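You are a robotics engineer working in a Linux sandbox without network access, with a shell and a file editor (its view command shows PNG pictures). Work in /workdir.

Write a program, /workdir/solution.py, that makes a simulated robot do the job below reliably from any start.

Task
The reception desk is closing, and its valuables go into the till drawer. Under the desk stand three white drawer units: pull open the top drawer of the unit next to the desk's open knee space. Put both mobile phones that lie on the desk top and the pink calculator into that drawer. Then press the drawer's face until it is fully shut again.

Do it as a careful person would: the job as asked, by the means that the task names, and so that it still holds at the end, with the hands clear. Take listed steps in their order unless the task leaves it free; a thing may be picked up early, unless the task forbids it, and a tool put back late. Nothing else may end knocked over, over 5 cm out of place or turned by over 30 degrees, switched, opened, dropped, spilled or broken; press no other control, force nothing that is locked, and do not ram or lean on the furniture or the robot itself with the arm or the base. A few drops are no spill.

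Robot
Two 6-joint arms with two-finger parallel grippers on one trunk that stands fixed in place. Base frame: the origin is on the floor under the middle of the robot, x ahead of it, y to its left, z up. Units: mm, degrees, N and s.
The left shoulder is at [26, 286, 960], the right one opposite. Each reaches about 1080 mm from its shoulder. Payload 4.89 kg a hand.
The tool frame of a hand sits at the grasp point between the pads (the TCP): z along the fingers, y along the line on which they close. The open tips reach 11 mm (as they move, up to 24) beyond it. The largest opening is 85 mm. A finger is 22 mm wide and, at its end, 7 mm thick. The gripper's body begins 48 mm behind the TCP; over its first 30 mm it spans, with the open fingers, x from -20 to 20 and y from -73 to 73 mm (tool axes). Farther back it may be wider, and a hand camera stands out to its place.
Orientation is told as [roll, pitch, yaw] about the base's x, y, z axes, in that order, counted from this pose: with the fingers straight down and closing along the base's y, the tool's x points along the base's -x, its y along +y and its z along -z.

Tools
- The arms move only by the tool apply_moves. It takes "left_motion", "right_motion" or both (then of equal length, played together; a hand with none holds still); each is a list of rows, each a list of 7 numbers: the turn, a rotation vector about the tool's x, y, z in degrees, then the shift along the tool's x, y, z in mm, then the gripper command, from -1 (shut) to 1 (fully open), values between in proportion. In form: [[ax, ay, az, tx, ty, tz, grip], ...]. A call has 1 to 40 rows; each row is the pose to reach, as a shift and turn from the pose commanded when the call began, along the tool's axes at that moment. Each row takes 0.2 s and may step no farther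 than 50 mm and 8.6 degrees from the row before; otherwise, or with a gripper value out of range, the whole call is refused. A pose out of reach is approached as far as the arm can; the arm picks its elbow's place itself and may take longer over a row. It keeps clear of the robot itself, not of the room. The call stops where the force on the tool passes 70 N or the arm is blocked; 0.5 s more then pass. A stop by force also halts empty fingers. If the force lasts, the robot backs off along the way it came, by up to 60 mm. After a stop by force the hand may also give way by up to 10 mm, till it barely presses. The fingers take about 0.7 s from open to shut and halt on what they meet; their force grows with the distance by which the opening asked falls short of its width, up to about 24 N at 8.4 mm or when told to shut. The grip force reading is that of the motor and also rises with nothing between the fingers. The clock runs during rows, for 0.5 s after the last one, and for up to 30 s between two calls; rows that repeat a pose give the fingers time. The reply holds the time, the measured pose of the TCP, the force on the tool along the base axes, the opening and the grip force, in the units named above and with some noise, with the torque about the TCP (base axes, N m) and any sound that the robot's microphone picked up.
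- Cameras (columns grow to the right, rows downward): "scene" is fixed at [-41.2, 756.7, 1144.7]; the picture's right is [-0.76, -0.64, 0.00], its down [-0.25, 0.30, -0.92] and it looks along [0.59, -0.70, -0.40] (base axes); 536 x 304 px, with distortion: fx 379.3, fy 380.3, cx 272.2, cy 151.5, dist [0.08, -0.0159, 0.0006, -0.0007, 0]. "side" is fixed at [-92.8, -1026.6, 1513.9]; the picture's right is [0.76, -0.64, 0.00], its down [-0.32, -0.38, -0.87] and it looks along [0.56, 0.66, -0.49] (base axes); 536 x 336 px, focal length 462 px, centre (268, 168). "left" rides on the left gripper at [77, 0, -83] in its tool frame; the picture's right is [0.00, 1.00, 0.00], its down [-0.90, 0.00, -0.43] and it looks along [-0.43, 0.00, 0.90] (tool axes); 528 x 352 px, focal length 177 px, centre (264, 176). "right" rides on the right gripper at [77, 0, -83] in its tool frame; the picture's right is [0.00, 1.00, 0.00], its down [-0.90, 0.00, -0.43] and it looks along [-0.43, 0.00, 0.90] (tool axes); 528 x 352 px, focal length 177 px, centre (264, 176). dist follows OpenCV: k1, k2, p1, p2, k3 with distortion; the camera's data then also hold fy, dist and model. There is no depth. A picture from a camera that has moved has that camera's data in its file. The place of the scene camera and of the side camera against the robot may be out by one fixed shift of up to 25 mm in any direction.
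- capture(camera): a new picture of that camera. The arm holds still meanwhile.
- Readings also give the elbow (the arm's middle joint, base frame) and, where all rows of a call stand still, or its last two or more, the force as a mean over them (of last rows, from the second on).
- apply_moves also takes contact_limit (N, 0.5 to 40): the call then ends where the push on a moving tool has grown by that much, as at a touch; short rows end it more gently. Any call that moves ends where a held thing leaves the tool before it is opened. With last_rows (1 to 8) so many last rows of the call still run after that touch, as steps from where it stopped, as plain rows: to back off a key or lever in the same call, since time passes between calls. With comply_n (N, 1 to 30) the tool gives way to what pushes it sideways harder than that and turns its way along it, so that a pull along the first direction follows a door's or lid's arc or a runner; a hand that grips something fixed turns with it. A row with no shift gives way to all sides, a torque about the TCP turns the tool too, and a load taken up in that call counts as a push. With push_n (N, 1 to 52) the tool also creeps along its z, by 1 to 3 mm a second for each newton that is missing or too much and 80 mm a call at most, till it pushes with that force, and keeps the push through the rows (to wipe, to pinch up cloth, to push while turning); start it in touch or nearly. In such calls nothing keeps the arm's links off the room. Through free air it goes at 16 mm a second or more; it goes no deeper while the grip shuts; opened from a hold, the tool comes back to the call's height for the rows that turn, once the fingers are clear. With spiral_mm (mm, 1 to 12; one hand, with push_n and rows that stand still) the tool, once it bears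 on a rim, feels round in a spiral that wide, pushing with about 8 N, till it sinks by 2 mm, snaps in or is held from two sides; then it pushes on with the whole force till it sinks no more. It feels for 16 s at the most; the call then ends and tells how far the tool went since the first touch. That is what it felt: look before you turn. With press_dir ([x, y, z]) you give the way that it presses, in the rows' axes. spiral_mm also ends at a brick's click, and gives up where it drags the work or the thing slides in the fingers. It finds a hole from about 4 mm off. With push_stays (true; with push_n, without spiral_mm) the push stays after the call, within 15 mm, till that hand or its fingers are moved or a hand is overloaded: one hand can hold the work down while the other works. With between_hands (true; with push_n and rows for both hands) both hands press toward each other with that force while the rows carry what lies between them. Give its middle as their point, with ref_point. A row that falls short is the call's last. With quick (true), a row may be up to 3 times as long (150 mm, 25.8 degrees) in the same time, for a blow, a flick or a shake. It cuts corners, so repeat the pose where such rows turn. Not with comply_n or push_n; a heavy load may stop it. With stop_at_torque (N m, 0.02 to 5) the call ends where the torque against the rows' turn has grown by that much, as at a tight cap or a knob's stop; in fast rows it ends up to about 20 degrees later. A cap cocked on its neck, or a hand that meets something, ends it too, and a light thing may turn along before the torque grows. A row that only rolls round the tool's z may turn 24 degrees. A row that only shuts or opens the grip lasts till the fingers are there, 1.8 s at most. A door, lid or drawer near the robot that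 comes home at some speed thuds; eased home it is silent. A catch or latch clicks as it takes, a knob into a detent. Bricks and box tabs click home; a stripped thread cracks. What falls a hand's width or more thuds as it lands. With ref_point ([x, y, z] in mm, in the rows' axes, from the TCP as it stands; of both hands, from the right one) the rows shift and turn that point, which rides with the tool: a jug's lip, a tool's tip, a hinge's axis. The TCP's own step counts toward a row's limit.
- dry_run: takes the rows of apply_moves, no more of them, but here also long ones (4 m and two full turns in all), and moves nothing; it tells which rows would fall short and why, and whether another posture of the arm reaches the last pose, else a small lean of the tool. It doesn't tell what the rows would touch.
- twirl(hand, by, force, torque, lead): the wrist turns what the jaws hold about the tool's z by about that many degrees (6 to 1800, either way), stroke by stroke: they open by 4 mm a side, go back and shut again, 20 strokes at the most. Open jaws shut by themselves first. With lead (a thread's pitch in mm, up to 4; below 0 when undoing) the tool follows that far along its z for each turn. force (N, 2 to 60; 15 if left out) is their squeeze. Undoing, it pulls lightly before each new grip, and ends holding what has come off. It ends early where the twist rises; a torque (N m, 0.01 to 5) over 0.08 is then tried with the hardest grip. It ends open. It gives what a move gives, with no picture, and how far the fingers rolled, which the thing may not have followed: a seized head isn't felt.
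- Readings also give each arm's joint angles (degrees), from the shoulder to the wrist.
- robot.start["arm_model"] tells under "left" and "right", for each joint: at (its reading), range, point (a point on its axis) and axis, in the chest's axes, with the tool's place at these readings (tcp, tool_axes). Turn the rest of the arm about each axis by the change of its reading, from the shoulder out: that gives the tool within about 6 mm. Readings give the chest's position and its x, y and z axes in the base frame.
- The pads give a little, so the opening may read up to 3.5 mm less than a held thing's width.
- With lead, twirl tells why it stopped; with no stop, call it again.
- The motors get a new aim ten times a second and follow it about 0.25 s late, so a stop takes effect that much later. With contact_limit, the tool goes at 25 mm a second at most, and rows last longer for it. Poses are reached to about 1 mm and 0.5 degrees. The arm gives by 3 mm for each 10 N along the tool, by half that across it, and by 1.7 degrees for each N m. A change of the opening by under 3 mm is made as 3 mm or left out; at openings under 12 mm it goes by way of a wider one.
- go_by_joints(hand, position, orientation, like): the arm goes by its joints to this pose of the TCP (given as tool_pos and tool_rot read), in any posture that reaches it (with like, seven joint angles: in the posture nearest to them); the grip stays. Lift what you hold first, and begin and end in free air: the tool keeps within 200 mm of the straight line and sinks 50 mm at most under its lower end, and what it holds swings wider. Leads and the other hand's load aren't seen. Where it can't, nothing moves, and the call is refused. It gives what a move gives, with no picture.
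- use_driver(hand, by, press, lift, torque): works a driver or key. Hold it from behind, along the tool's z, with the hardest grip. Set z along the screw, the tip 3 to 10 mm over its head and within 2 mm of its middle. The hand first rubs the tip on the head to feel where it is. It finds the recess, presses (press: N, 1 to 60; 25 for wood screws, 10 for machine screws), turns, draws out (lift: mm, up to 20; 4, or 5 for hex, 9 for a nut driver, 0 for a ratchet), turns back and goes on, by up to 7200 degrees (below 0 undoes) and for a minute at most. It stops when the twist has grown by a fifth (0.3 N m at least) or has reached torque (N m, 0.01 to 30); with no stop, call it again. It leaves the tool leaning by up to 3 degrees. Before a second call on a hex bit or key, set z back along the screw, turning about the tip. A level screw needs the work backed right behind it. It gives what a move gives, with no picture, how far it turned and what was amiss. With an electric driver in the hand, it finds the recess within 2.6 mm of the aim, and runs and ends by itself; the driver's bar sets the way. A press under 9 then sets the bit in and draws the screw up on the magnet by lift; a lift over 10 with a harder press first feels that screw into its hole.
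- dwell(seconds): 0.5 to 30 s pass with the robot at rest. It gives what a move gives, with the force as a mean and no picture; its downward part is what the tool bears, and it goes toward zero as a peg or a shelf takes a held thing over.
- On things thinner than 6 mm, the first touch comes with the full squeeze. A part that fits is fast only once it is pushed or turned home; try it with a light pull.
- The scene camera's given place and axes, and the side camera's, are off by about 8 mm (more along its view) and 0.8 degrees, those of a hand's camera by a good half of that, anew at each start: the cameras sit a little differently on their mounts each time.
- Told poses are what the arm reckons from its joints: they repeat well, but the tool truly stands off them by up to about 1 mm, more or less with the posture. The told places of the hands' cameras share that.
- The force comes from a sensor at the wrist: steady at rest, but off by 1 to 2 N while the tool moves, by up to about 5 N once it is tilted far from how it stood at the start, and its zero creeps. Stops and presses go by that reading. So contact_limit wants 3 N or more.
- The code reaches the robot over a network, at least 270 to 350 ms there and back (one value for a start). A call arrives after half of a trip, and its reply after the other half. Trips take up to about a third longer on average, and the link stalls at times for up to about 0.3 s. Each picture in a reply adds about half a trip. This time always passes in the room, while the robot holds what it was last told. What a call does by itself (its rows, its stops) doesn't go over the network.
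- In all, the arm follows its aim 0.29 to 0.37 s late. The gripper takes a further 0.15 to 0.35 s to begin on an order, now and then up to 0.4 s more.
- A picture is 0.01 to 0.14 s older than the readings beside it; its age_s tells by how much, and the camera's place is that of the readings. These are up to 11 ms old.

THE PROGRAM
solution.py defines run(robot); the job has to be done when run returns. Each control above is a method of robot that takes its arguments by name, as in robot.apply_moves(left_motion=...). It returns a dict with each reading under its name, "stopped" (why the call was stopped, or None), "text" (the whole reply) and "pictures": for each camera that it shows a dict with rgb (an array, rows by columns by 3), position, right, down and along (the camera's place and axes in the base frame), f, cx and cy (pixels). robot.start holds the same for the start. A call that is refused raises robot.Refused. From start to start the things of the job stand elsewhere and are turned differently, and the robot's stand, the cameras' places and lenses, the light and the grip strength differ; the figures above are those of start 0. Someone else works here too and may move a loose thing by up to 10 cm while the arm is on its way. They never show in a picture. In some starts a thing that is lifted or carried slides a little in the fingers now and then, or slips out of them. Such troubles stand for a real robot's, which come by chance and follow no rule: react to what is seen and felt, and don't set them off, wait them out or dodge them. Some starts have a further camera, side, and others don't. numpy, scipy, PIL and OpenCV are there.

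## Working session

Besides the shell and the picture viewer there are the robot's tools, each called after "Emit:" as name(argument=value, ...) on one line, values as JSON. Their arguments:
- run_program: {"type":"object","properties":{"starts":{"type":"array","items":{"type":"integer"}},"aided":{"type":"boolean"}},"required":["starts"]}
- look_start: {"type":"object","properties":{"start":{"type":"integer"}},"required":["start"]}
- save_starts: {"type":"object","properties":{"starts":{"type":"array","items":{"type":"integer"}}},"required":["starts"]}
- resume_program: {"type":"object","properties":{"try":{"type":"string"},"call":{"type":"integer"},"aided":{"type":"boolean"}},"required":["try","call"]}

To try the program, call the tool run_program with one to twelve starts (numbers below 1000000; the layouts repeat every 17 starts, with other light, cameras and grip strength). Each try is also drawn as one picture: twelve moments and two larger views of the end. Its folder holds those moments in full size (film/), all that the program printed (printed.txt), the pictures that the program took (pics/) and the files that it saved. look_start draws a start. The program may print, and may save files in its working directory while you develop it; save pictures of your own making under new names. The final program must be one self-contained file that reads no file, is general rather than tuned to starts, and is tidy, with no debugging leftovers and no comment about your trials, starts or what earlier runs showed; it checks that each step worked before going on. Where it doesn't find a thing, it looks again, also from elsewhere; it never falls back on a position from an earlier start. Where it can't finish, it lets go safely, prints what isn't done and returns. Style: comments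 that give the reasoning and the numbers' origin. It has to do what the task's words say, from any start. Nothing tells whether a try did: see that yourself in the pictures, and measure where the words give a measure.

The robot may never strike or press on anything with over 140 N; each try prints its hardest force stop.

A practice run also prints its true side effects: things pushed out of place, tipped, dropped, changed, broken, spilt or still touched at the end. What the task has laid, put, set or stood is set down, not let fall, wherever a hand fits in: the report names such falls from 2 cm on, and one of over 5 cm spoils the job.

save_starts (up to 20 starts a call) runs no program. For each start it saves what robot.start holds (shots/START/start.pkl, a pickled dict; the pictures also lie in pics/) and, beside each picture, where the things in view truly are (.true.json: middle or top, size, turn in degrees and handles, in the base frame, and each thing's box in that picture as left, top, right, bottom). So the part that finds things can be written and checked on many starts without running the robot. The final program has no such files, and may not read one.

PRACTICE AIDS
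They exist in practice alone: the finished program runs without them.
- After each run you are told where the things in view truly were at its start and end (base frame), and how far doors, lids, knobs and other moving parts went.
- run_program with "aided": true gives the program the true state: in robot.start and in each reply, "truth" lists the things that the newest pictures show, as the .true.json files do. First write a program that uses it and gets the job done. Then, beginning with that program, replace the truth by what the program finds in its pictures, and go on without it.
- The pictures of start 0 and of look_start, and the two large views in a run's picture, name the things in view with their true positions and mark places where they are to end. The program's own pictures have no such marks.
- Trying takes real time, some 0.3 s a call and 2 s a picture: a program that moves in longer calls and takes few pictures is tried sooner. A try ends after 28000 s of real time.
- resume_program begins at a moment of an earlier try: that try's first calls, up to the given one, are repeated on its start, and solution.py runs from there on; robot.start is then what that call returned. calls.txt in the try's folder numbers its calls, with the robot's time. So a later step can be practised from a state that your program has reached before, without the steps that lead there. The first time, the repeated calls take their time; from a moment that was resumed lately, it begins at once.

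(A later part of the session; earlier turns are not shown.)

View /workdir/dev/m_scene0.png

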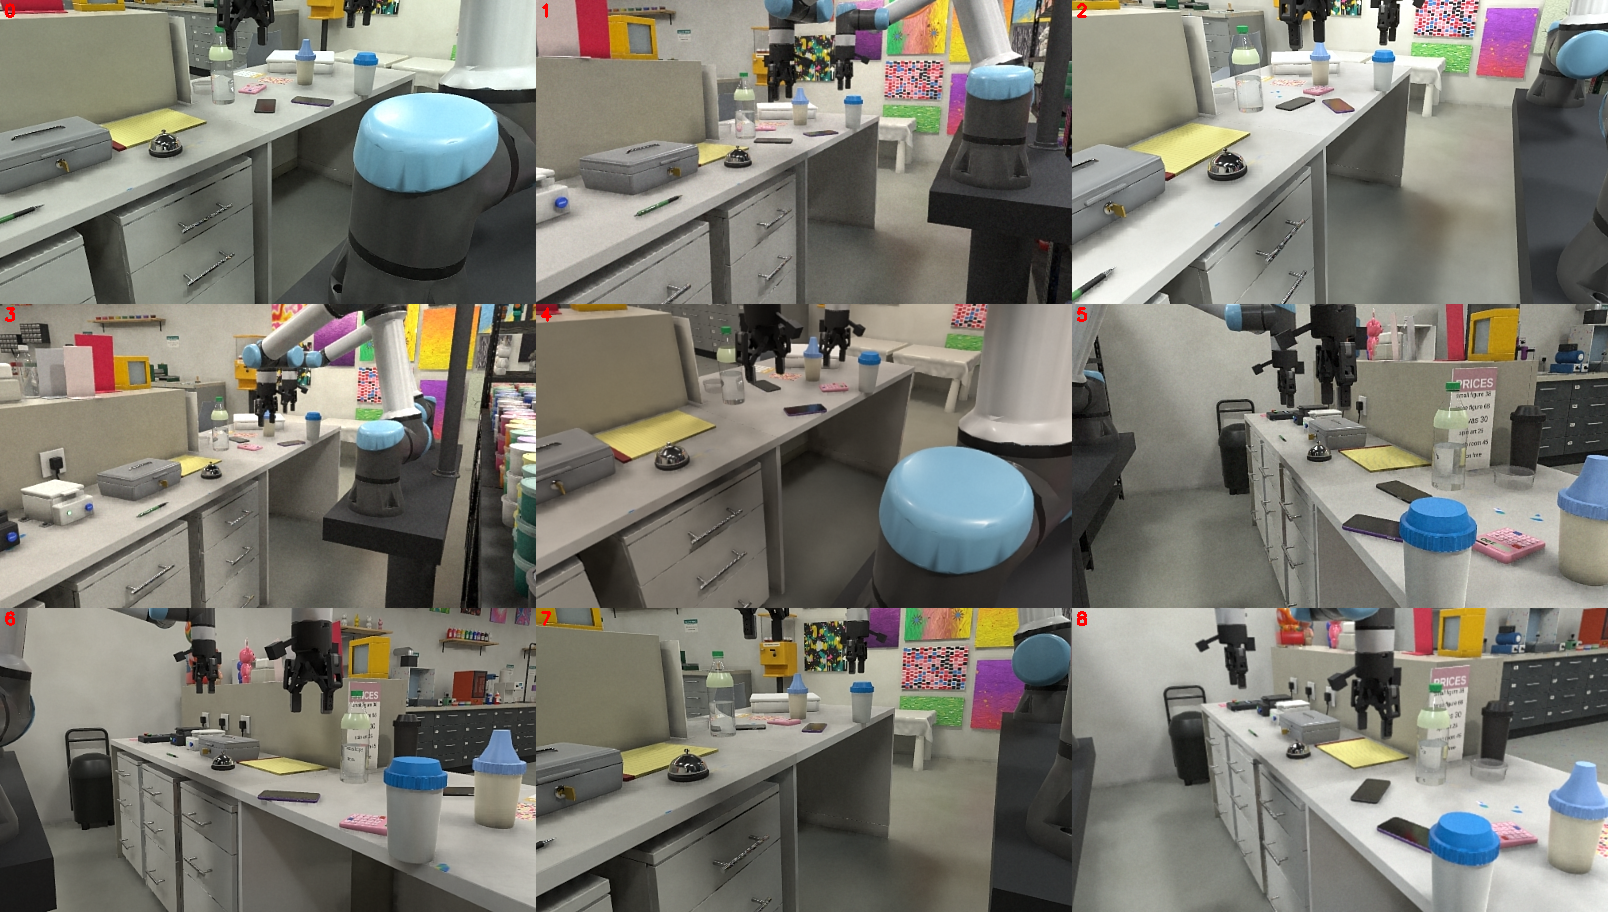

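View /workdir/dev/m_side0.png

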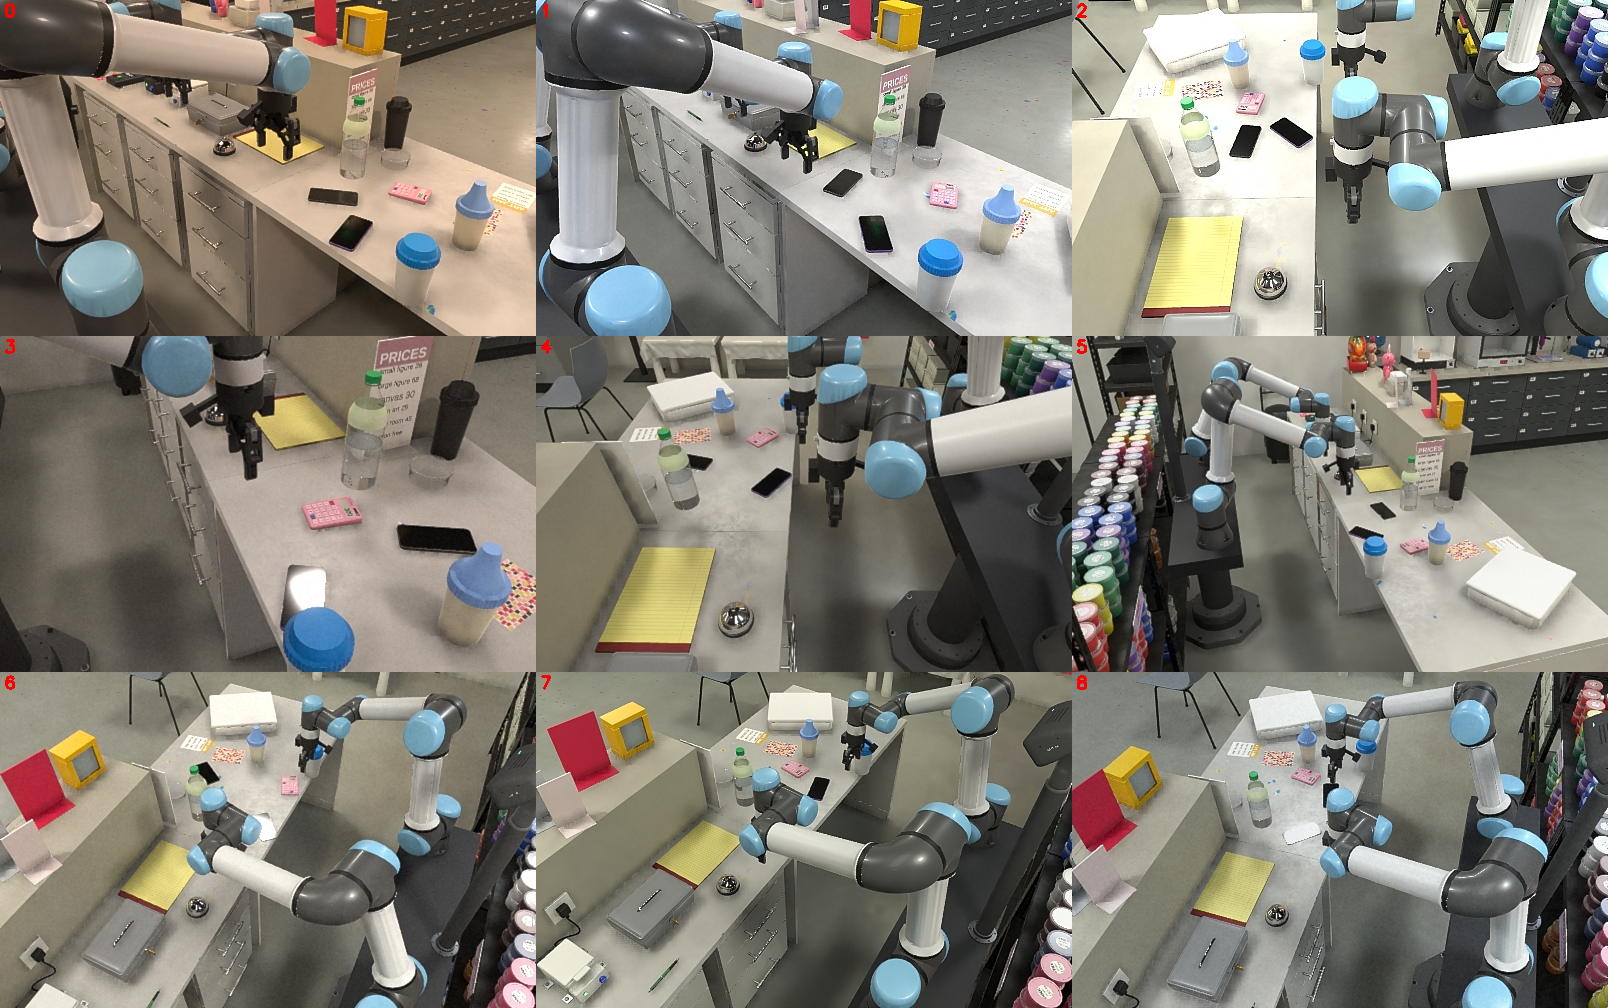

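View /workdir/dev/m_right0.png

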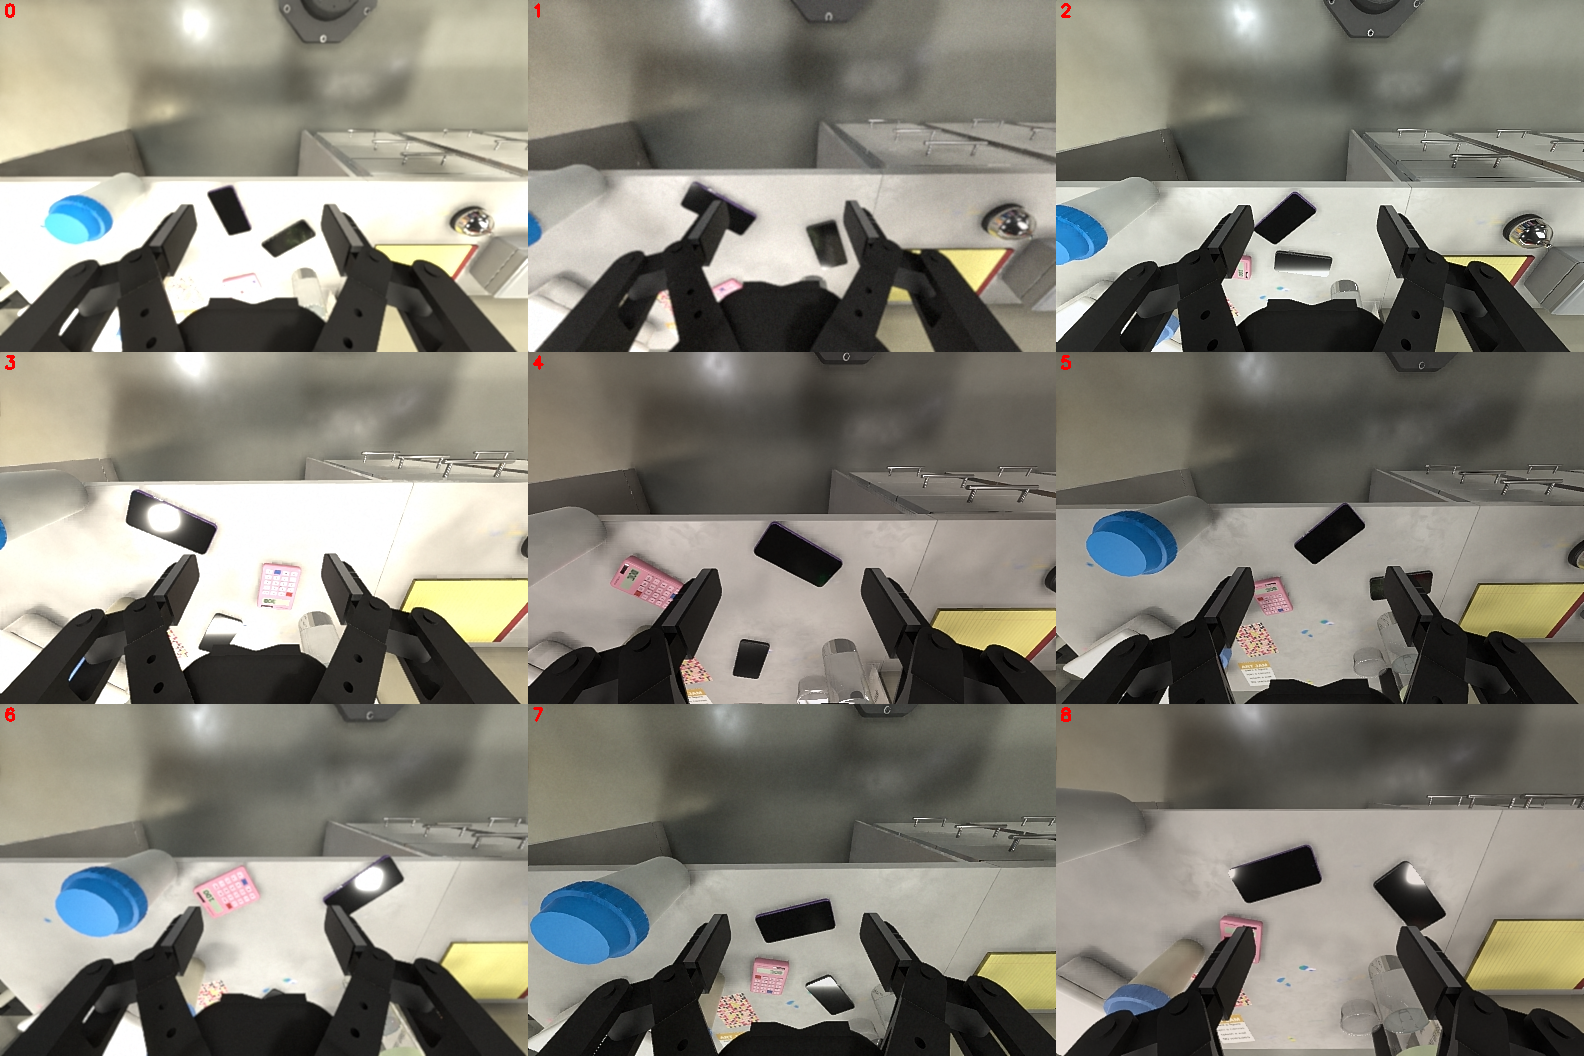

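View /workdir/dev/m_left0.png

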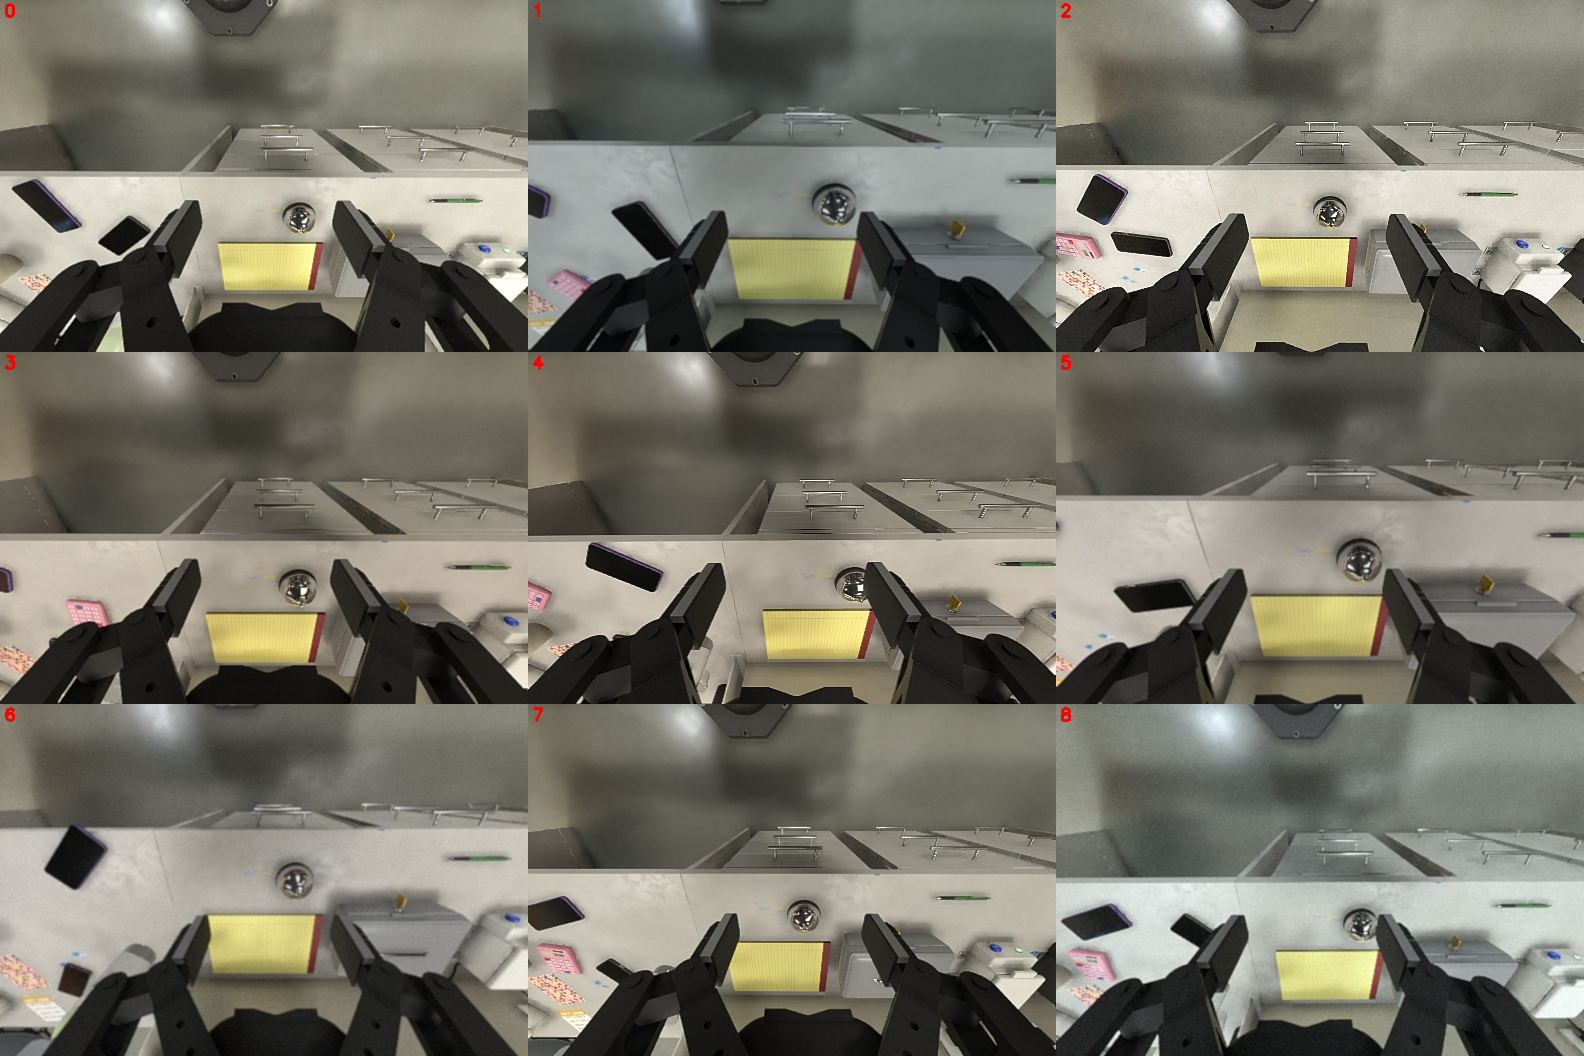

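View /workdir/dev/m_right1.png

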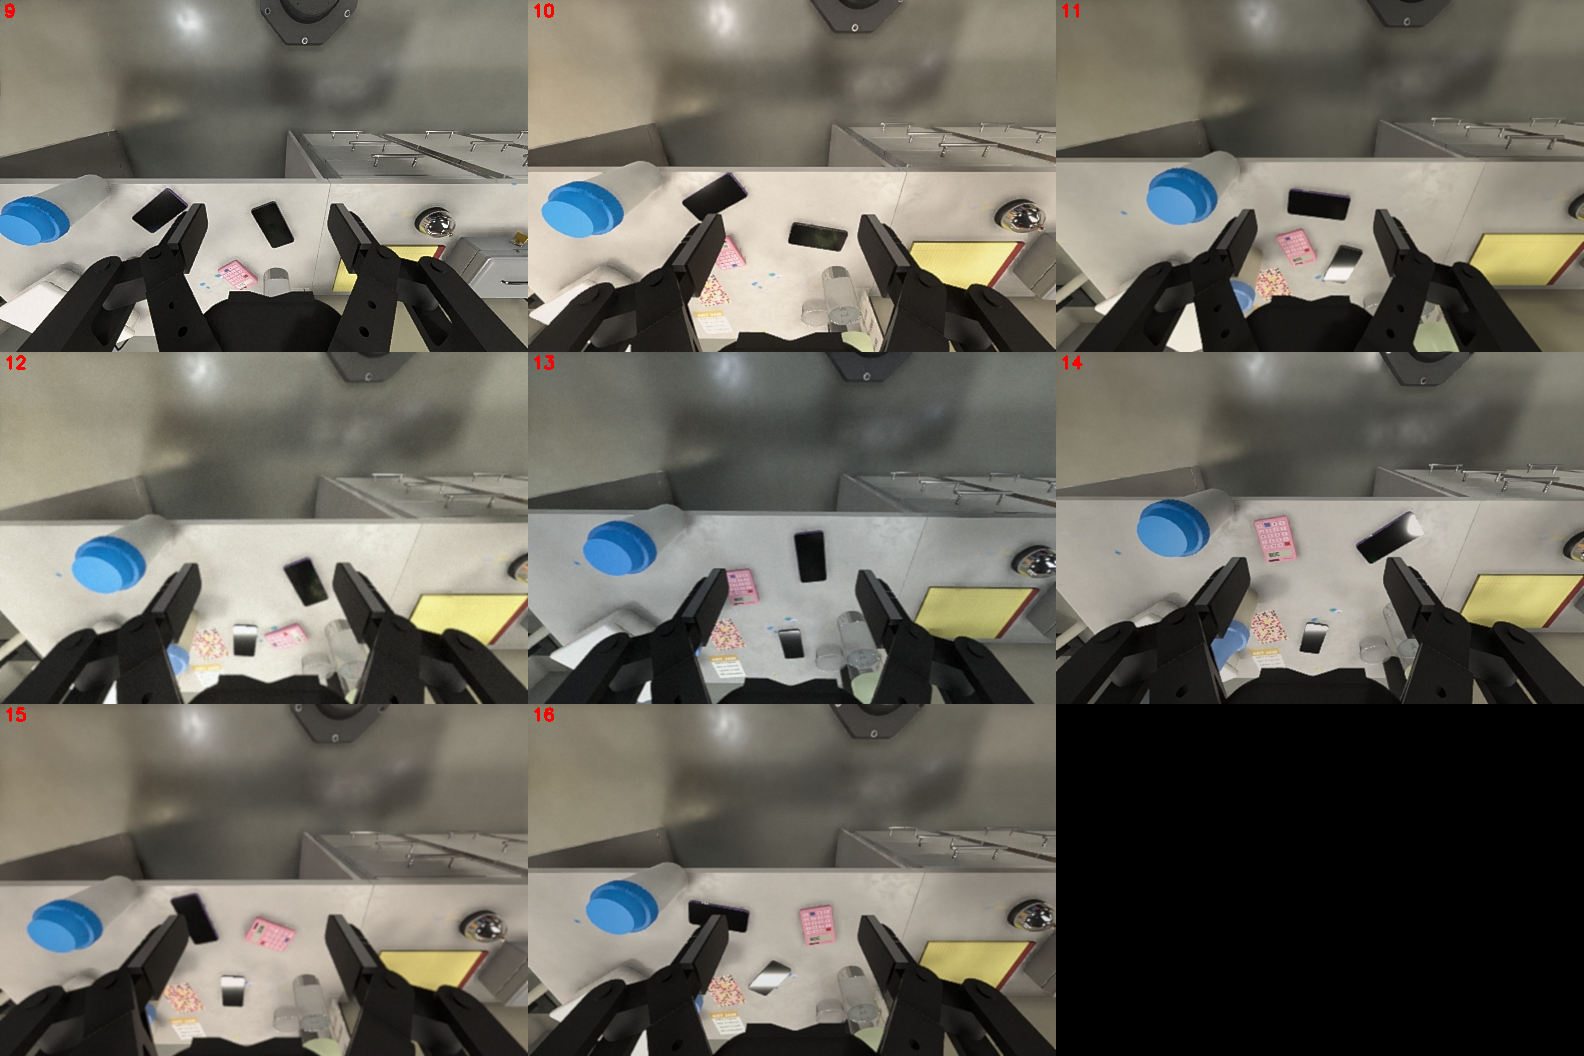

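View /workdir/dev/m_side1.png

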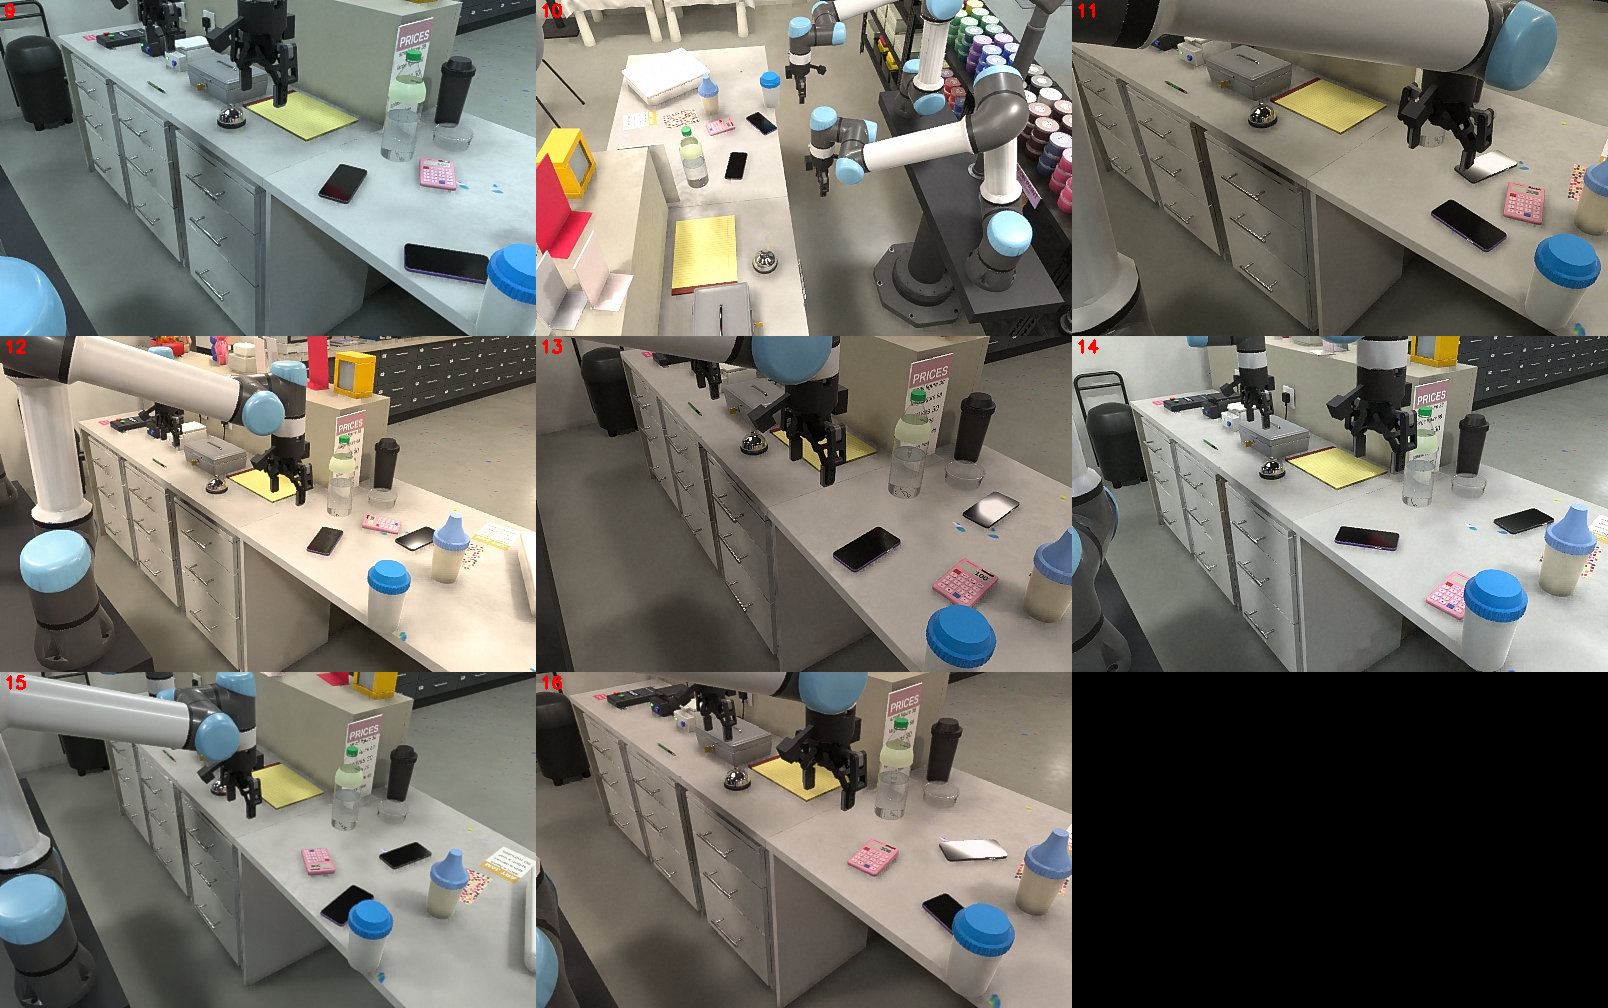

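```bash
cd /workdir; python3 -c "
import pickle,numpy as np
np.set_printoptions(precision=3,suppress=True,linewidth=200)
for s in range(17):
    d=pickle.load(open(f'shots/{s}/start.pkl','rb'))
    for h in ['left','right']:
        p=d['pictures'][h]
        T=np.array(d[h+'_tool_pos'])
        print(s,h,p['position']-T,p['along'],p['f'],p['cx'],p['cy'],[ (k,p[k]) for k in p if k in('dist','fy')],p['rgb'].shape, d[h+'_joint angles'])
"
```

```text
0 left [-76.5  -0.2  83.2] [ 0.431  0.001 -0.902] 176.7 264.0 176.0 [] (352, 528, 3) [14.2, 7.1, 0.0, 100.6, 107.7, 90.0, 14.2]
0 right [-77.7   0.5  83.4] [ 0.431  0.002 -0.902] 176.7 264.0 176.0 [] (352, 528, 3) [-1.4, -1.5, 0.0, 108.4, 106.9, 90.0, -1.5]
1 left [-77.1  -0.6  83. ] [ 0.43   0.001 -0.903] 176.7 264.0 176.0 [] (352, 528, 3) [6.3, 20.7, 0.0, 95.5, 116.2, 90.0, 6.3]
1 right [-76.4   0.9  83.2] [ 0.428  0.001 -0.904] 176.7 264.0 176.0 [] (352, 528, 3) [11.6, 14.5, 0.0, 102.6, 117.0, 89.9, 11.7]
2 left [-76.5  -0.4  83. ] [ 0.431 -0.    -0.902] 176.7 264.0 176.0 [] (352, 528, 3) [6.7, 5.6, 0.0, 100.8, 106.4, 89.9, 6.9]
2 right [-77.1   0.7  83.3] [ 0.431  0.    -0.902] 176.7 264.0 176.0 [] (352, 528, 3) [4.9, 4.9, 0.0, 109.5, 114.4, 90.0, 5.0]
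3 left [-77.5  -0.4  83.2] [ 0.43   0.    -0.903] 176.7 264.0 176.0 [] (352, 528, 3) [17.6, 13.8, 0.0, 102.6, 116.4, 90.0, 17.6]
3 right [-75.8   0.4  83.4] [ 0.43   0.001 -0.903] 176.7 264.0 176.0 [] (352, 528, 3) [-5.4, 19.9, 0.0, 97.1, 117.0, 90.0, -5.5]
4 left [-77.1   0.5  83. ] [ 0.432  0.001 -0.902] 176.7 264.0 176.0 [] (352, 528, 3) [14.2, 9.0, 0.0, 104.7, 113.7, 90.1, 14.2]
4 right [-77.4  -0.6  83.6] [ 0.431 -0.001 -0.902] 176.7 264.0 176.0 [] (352, 528, 3) [5.5, 17.3, 0.0, 102.9, 120.2, 90.0, 5.6]
5 left [-76.8  -0.7  83. ] [ 0.429 -0.    -0.903] 176.7 264.0 176.0 [] (352, 528, 3) [19.3, 28.7, 0.0, 84.6, 113.3, 90.0, 19.3]
5 right [-76.9   1.   83.8] [ 0.429  0.    -0.903] 176.7 264.0 176.0 [] (352, 528, 3) [-19.2, 9.9, 0.0, 101.3, 111.1, 90.0, -19.2]
6 left [-77.3   0.4  82.7] [ 0.431 -0.    -0.902] 176.7 264.0 176.0 [] (352, 528, 3) [13.3, 25.0, 0.0, 79.6, 104.6, 90.0, 13.2]
6 right [-76.5  -0.9  83.5] [ 0.43   0.    -0.903] 176.7 264.0 176.0 [] (352, 528, 3) [-19.2, 11.5, 0.0, 104.2, 115.7, 90.0, -19.2]
7 left [-76.5   0.1  83.1] [ 0.431  0.001 -0.902] 176.7 264.0 176.0 [] (352, 528, 3) [6.5, 7.1, 0.0, 100.6, 107.8, 90.0, 6.5]
7 right [-77.9   0.   83.4] [ 0.43   0.001 -0.903] 176.7 264.0 176.0 [] (352, 528, 3) [-12.8, 12.5, 0.0, 107.3, 119.8, 90.0, -12.8]
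8 left [-76.9  -0.4  83.2] [ 0.429 -0.    -0.903] 176.7 264.0 176.0 [] (352, 528, 3) [20.3, 14.2, 0.0, 94.7, 108.9, 90.0, 20.3]
8 right [-76.7   0.8  83.5] [ 0.429 -0.    -0.903] 176.7 264.0 176.0 [] (352, 528, 3) [-7.1, 24.4, 0.0, 89.0, 113.4, 90.0, -7.1]
9 left [-76.3  -0.1  83. ] [ 0.431 -0.002 -0.902] 176.7 264.0 176.0 [] (352, 528, 3) [12.3, 5.1, 0.0, 102.5, 107.7, 89.9, 12.4]
9 right [-78.    0.7  83.6] [ 0.428 -0.003 -0.904] 176.7 264.0 176.0 [] (352, 528, 3) [9.9, 2.5, 0.0, 104.3, 106.6, 90.0, 10.0]
10 left [-76.4  -0.1  83.1] [ 0.431  0.    -0.902] 176.7 264.0 176.0 [] (352, 528, 3) [19.6, 16.8, 0.0, 101.2, 118.1, 90.0, 19.6]
10 right [-77.4   0.2  83.8] [ 0.429  0.004 -0.903] 176.7 264.0 176.0 [] (352, 528, 3) [-1.1, 4.4, 0.0, 104.5, 108.7, 89.9, -1.4]
11 left [-77.3   0.8  83. ] [ 0.432 -0.002 -0.902] 176.7 264.0 176.0 [] (352, 528, 3) [1.9, 21.0, 0.0, 82.9, 103.9, 90.0, 1.9]
11 right [-76.8  -0.9  83.2] [ 0.43  -0.001 -0.903] 176.7 264.0 176.0 [] (352, 528, 3) [-13.8, 6.4, 0.0, 103.5, 109.9, 90.0, -13.8]
12 left [-77.5   0.4  83.3] [ 0.429  0.    -0.903] 176.7 264.0 176.0 [] (352, 528, 3) [13.9, 16.3, 0.0, 97.8, 114.1, 90.0, 13.9]
12 right [-75.6  -0.5  83.3] [ 0.43   0.001 -0.903] 176.7 264.0 176.0 [] (352, 528, 3) [-22.4, 3.1, 0.0, 107.2, 110.4, 90.0, -22.3]
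13 left [-76.7   0.7  83.2] [ 0.429 -0.001 -0.903] 176.7 264.0 176.0 [] (352, 528, 3) [6.7, 17.9, 0.0, 96.7, 114.6, 90.0, 6.7]
13 right [-77.1  -1.3  83.8] [ 0.429 -0.    -0.903] 176.7 264.0 176.0 [] (352, 528, 3) [-6.7, 4.9, 0.0, 102.3, 107.3, 90.0, -6.7]
14 left [-76.9  -0.7  83.5] [ 0.429 -0.002 -0.903] 176.7 264.0 176.0 [] (352, 528, 3) [18.5, 27.8, 0.0, 85.5, 113.2, 90.0, 18.6]
14 right [-76.3   0.9  83.3] [ 0.431 -0.003 -0.902] 176.7 264.0 176.0 [] (352, 528, 3) [-24.5, 1.4, 0.0, 105.1, 106.5, 90.0, -24.5]
15 left [-77.4   0.   82.9] [ 0.429  0.001 -0.903] 176.7 264.0 176.0 [] (352, 528, 3) [18.6, 12.1, 0.0, 96.6, 108.7, 90.0, 18.6]
15 right [-75.8   0.3  83.3] [ 0.428  0.001 -0.903] 176.7 264.0 176.0 [] (352, 528, 3) [-7.7, -1.6, 0.0, 109.6, 108.1, 90.0, -7.7]
16 left [-79.2   0.9  82.5] [ 0.433 -0.001 -0.901] 176.7 264.0 176.0 [] (352, 528, 3) [19.1, 26.7, 0.0, 81.8, 108.7, 90.0, 19.1]
16 right [-75.9  -0.7  83.5] [ 0.431 -0.001 -0.902] 176.7 264.0 176.0 [] (352, 528, 3) [-12.6, 2.3, 0.0, 104.9, 107.2, 90.1, -12.6]
```

```bash
cd /workdir; cat > dev/base0.py <<'E'
import numpy as np, pickle, time
from scipy.spatial.transform import Rotation as Rot
DOWN=np.diag([-1.,1.,-1.])
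def rpy2R(a): return Rot.from_euler('xyz',a,degrees=True).as_matrix()@DOWN
def R2rpy(R): return Rot.from_matrix(R@DOWN).as_euler('xyz',degrees=True)
def rot(axis,deg): return Rot.from_rotvec(np.asarray(axis,float)*np.radians(deg)).as_matrix()
X,Y,Z=np.eye(3)
LOG=[]
class Hand:
    def __init__(s,robot,name):
        s.robot=robot; s.name=name; s.grip=1.; s.take(robot.start); s.cp,s.cR=s.p.copy(),s.R.copy()
    def take(s,r):
        s.r=r; n=s.name
        if n+'_tool_pos' not in r: return
        s.p=np.array(r[n+'_tool_pos']); s.R=rpy2R(r[n+'_tool_rot']); s.F=np.array(r[n+'_contact_force']); s.w=r[n+'_gripper_width']; s.q=r[n+'_joint angles']
    def rows(s,poses,step=40,turn=7):
        out=[]; p0,R0=s.cp,s.cR
        for p,R in poses:
            p=np.asarray(p,float); rv=Rot.from_matrix(R0.T@R).as_rotvec()
            n=max(1,int(np.ceil(max(np.linalg.norm(p-p0)/step,np.degrees(np.linalg.norm(rv))/turn))))
            for k in range(1,n+1): out.append((p0+(p-p0)*k/n,R0@Rot.from_rotvec(rv*k/n).as_matrix()))
            p0,R0=p,R
        return out
    def go(s,poses,grip=None,step=40,turn=7,hold=0,**kw):
        if grip is not None: s.grip=grip
        path=s.rows(poses,step,turn); path+=[path[-1]]*hold
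        for i in range(0,len(path),40):
            part=path[i:i+40]
            rows=[[*map(float,np.degrees(Rot.from_matrix(s.cR.T@R).as_rotvec())),*map(float,s.cR.T@(p-s.cp)),float(s.grip)] for p,R in part]
            r=s.robot.apply_moves(**{s.name+'_motion':rows},**kw); s.take(r)
            s.cp,s.cR=part[-1]
            err=s.p-s.cp
            print(s.name,'t',r['time'],'p',s.p,'err',err.round(1),'aerr',np.degrees(Rot.from_matrix(s.R@s.cR.T).as_rotvec()).round(2),'F',s.F,'w',s.w,r[s.name+'_grip_force'],'q',s.q,'stop',r['stopped'],list(r.get('pictures',{})))
            if r['stopped'] or np.linalg.norm(err)>8:
                print(r['text']); s.cp,s.cR=s.p.copy(),s.R.copy(); return r
        return r
    def shot(s,tag,cam=None):
        r=s.robot.capture(camera=cam or s.name)
        LOG.append((tag,r['pictures'][cam or s.name],s.p.copy(),s.R.copy(),s.w))
        return r
def dump():
    pickle.dump(LOG,open('log.pkl','wb'))
E
cat > dev/ex1.py <<'E'
def run(robot):
    L=Hand(robot,'left'); Rr=Hand(robot,'right')
    tr={t['name']:t for t in robot.start['truth']}
    h=np.array(tr['top supplies pedestal drawer']['handles'][0]); print(h)
    print([m for m in dir(robot) if not m.startswith('_')])
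    r=L.go([((450,h[1],950),rpy2R([0,-10,0]))]); print(r['text']); print(r.keys())
    r=L.shot('l0'); print(r['text']); print(r.keys())
    L.go([((450,h[1],800),rpy2R([0,-25,0]))]); L.shot('l1')
    L.go([((480,h[1],680),rpy2R([0,-40,0]))]); L.shot('l2')
    Rg=rot(Y,-45)@rpy2R([0,0,90])
    L.go([(h-Rg[:,2]*130,Rg)],grip=0); L.shot('l3'); L.shot('s','side'); L.shot('s','scene')
    L.go([(h-Rg[:,2]*60,Rg)]); L.shot('l4');  L.shot('s','side')
    for p,a in [((700,-400,1080),[0,0,0]),((850,-400,1080),[0,0,0]),((850,-250,1080),[0,0,0]),((850,-550,1080),[0,0,0]),((800,-400,1080),[0,-15,0]),((800,-400,1080),[0,0,90]),((800,-400,1080),[0,0,-90])]:
        Rr.go([(p,rpy2R(a))]); Rr.shot('r')
    Rr.go([((800,-300,900),rpy2R([0,0,0]))]); Rr.shot('r')
    Rr.go([((800,-300,900),rpy2R([0,0,0]))],grip=0,hold=3); Rr.shot('r')
    Rr.go([((800,-300,900),rpy2R([0,0,0]))],grip=-1,hold=3); Rr.shot('r'); Rr.shot('s','side')
    dump()
E
cat dev/base0.py dev/ex1.py > solution.py
```

```text
(no output)
```

Emit:
run_program(starts=[0], aided=true)

```text
start 0: the program ran to its end; ended at 51 s after 34 calls; force stops 0; side effects: none; picture: runs/002_start0/film.png
truly, at the start (base frame, mm): top supplies pedestal drawer middle [813.0, 230.0, 556.0], slid to 0.0 (shut 0.0, open 325.0); mobile phone middle [833.0, -226.0, 734.0], turned 38.0 degrees; mobile phone middle [737.0, -383.0, 734.0], turned -72.0 degrees; calculator middle [1032.0, -368.0, 738.0], turned -162.0 degrees; desk bell middle [760.0, 250.0, 761.0], turned -90.0 degrees; shaker cup lid middle [660.0, -625.0, 867.0], turned 90.0 degrees; shaker cup middle [660.0, -625.0, 798.0], turned 90.0 degrees
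truly, at the end (base frame, mm): top supplies pedestal drawer middle [813.0, 230.0, 556.0], slid to 0.0 (shut 0.0, open 325.0); mobile phone middle [833.0, -226.0, 734.0], turned 38.0 degrees; mobile phone middle [737.0, -383.0, 734.0], turned -72.0 degrees; calculator middle [1032.0, -368.0, 738.0], turned -162.0 degrees; desk bell middle [760.0, 250.0, 761.0], turned -90.0 degrees; water bottle middle [991.0, -166.0, 864.0], turned 90.0 degrees; middle supplies pedestal drawer middle [811.0, 230.0, 387.0], slid to 0.0 (shut 0.0, open 325.0); drink flask lid middle [938.0, -608.0, 878.0], turned 90.0 degrees; shaker cup lid middle [660.0, -625.0, 867.0], turned 90.0 degrees; drink flask middle [938.0, -608.0, 793.0], turned 90.0 degrees; cash box key middle [813.0, 485.0, 760.0], turned to -0.0 degrees (shut 0.0, open 90.0); shaker cup middle [660.0, -625.0, 798.0], turned 90.0 degrees; lid middle [1156.0, -217.0, 766.0], turned 90.0 degrees; notepad middle [960.0, 180.0, 734.0], turned 0.0 degrees; lidded tub middle [1156.0, -217.0, 749.0], turned 90.0 degrees; price stand middle [1130.0, -77.0, 880.0], turned 2.0 degrees
truly, parts that move: top supplies pedestal drawer slides from 0 (shut) to 325 (open) mm: 0 at the start, 0 to 0 on the way, 0 at the end; cash box key turns from 0 (shut) to 90 (open) degrees: -0 at the start, -0 to -0 on the way, -0 at the end; middle supplies pedestal drawer slides from 0 (shut) to 325 (open) mm: 0 at the start, 0 to 0 on the way, 0 at the end; cash box lid turns from 0 (shut) to 105 (open) degrees: -0 at the start, -0 to -0 on the way, -0 at the end
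 "left joints allow a turn about the tool's z of", 'chest position', 'chest axes', 'truth', 'pictures'])
taken
dict_keys(['stopped', 'text', 'taken', 'truth', 'pictures'])
left t 4.1 p [450.5 230.2 800.7] err [0.5 0.2 0.7] aerr [ 0.09 -0.1   0.04] F [ 0.4  0.  -0.1] w 85.1 0.0 q [10.6, 19.4, 0.0, 148.0, 192.1, 94.5, 9.6] stop None []
left t 6.5 p [479.9 230.  680.4] err [-0.1  0.   0.4] aerr [0.08 0.3  0.06] F [ 0.2  0.6 -0.3] w 85.1 0.0 q [11.5, 61.2, 0.0, 141.7, 242.0, 97.4, 8.8] stop None []
left t 10.9 p [540.1 229.8 662.1] err [ 0.  -0.2  0.2] aerr [0.1 0.  0.1] F [-0.2  0.3 -0.6] w 43.3 0.1 q [10.0, 65.5, 0.0, 132.4, 242.4, 97.2, 97.1] stop None []
left t 14.0 p [589.  230.2 612.6] err [-0.6  0.2  0.2] aerr [0.1 0.1 0.1] F [-0.1  0.3 -0.4] w 42.9 0.1 q [8.7, 71.5, 0.0, 122.0, 238.0, 96.3, 96.2] stop None []
right t 17.5 p [ 699.6 -400.  1079.9] err [-0.4  0.  -0.1] aerr [ 0.1  0.1 -0. ] F [-0.2  0.1 -0.2] w 85.1 0.1 q [-10.3, 18.7, 0.0, 77.2, 95.8, 90.0, -10.3] stop None []
right t 20.0 p [ 849.4 -399.6 1079.5] err [-0.6  0.4 -0.5] aerr [0.  0.1 0. ] F [0.2 0.2 0. ] w 85.1 0.0 q [-8.3, 43.0, 0.0, 39.5, 82.4, 90.0, -8.3] stop None []
right t 22.5 p [ 849.6 -249.8 1079.9] err [-0.4  0.2 -0.1] aerr [-0.1  0.   0. ] F [ 0.  -0.1 -0.3] w 85.1 0.1 q [2.6, 47.1, 0.0, 32.2, 79.3, 90.1, 2.6] stop None []
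right t 25.8 p [ 850.2 -550.1 1080.1] err [ 0.2 -0.1  0.1] aerr [0.1 0.  0. ] F [-0.2  0.  -0.4] w 85.1 0.2 q [-19.0, 45.4, 0.0, 35.2, 80.6, 89.9, -19.0] stop None []
right t 28.2 p [ 800.  -400.2 1079.8] err [ 0.  -0.2 -0.2] aerr [-0.1   0.1  -0.03] F [-0.5 -0.2  0.1] w 85.1 0.0 q [-9.7, 25.1, 0.0, 73.2, 112.9, 87.7, -9.3] stop None []
right t 32.5 p [ 800.3 -400.  1080.1] err [0.3 0.  0.1] aerr [ 0.1  0.2 -0.2] F [ 0.   0.5 -0.1] w 85.1 0.1 q [-8.9, 33.9, 0.0, 54.6, 88.4, 90.0, -98.7] stop None []
right t 39.4 p [ 799.8 -400.3 1080. ] err [-0.2 -0.3  0. ] aerr [-0.1 -0.  -0. ] F [0.  0.2 0.1] w 85.1 0.1 q [-8.9, 33.7, 0.0, 55.0, 88.8, 90.1, 81.1] stop None []
right t 43.6 p [ 799.6 -299.6  899.7] err [-0.4  0.4 -0.3] aerr [ 0.1  0.1 -0.1] F [-0.1  0.1  0.4] w 85.1 0.0 q [-1.1, 40.0, 0.0, 71.5, 111.4, 89.9, -1.0] stop None []
right t 46.7 p [ 799.6 -299.8  899.8] err [-0.4  0.2 -0.2] aerr [ 0.1  0.1 -0.1] F [-0.1 -0.1  0.2] w 42.2 0.0 q [-1.1, 40.0, 0.0, 71.5, 111.4, 89.9, -1.0] stop None []
right t 49.8 p [ 799.6 -299.8  899.8] err [-0.4  0.2 -0.2] aerr [ 0.1  0.1 -0.1] F [-0.2  0.   0.3] w 0.0 19.9 q [-1.1, 40.0, 0.0, 71.5, 111.4, 89.9, -1.0] stop None []
```

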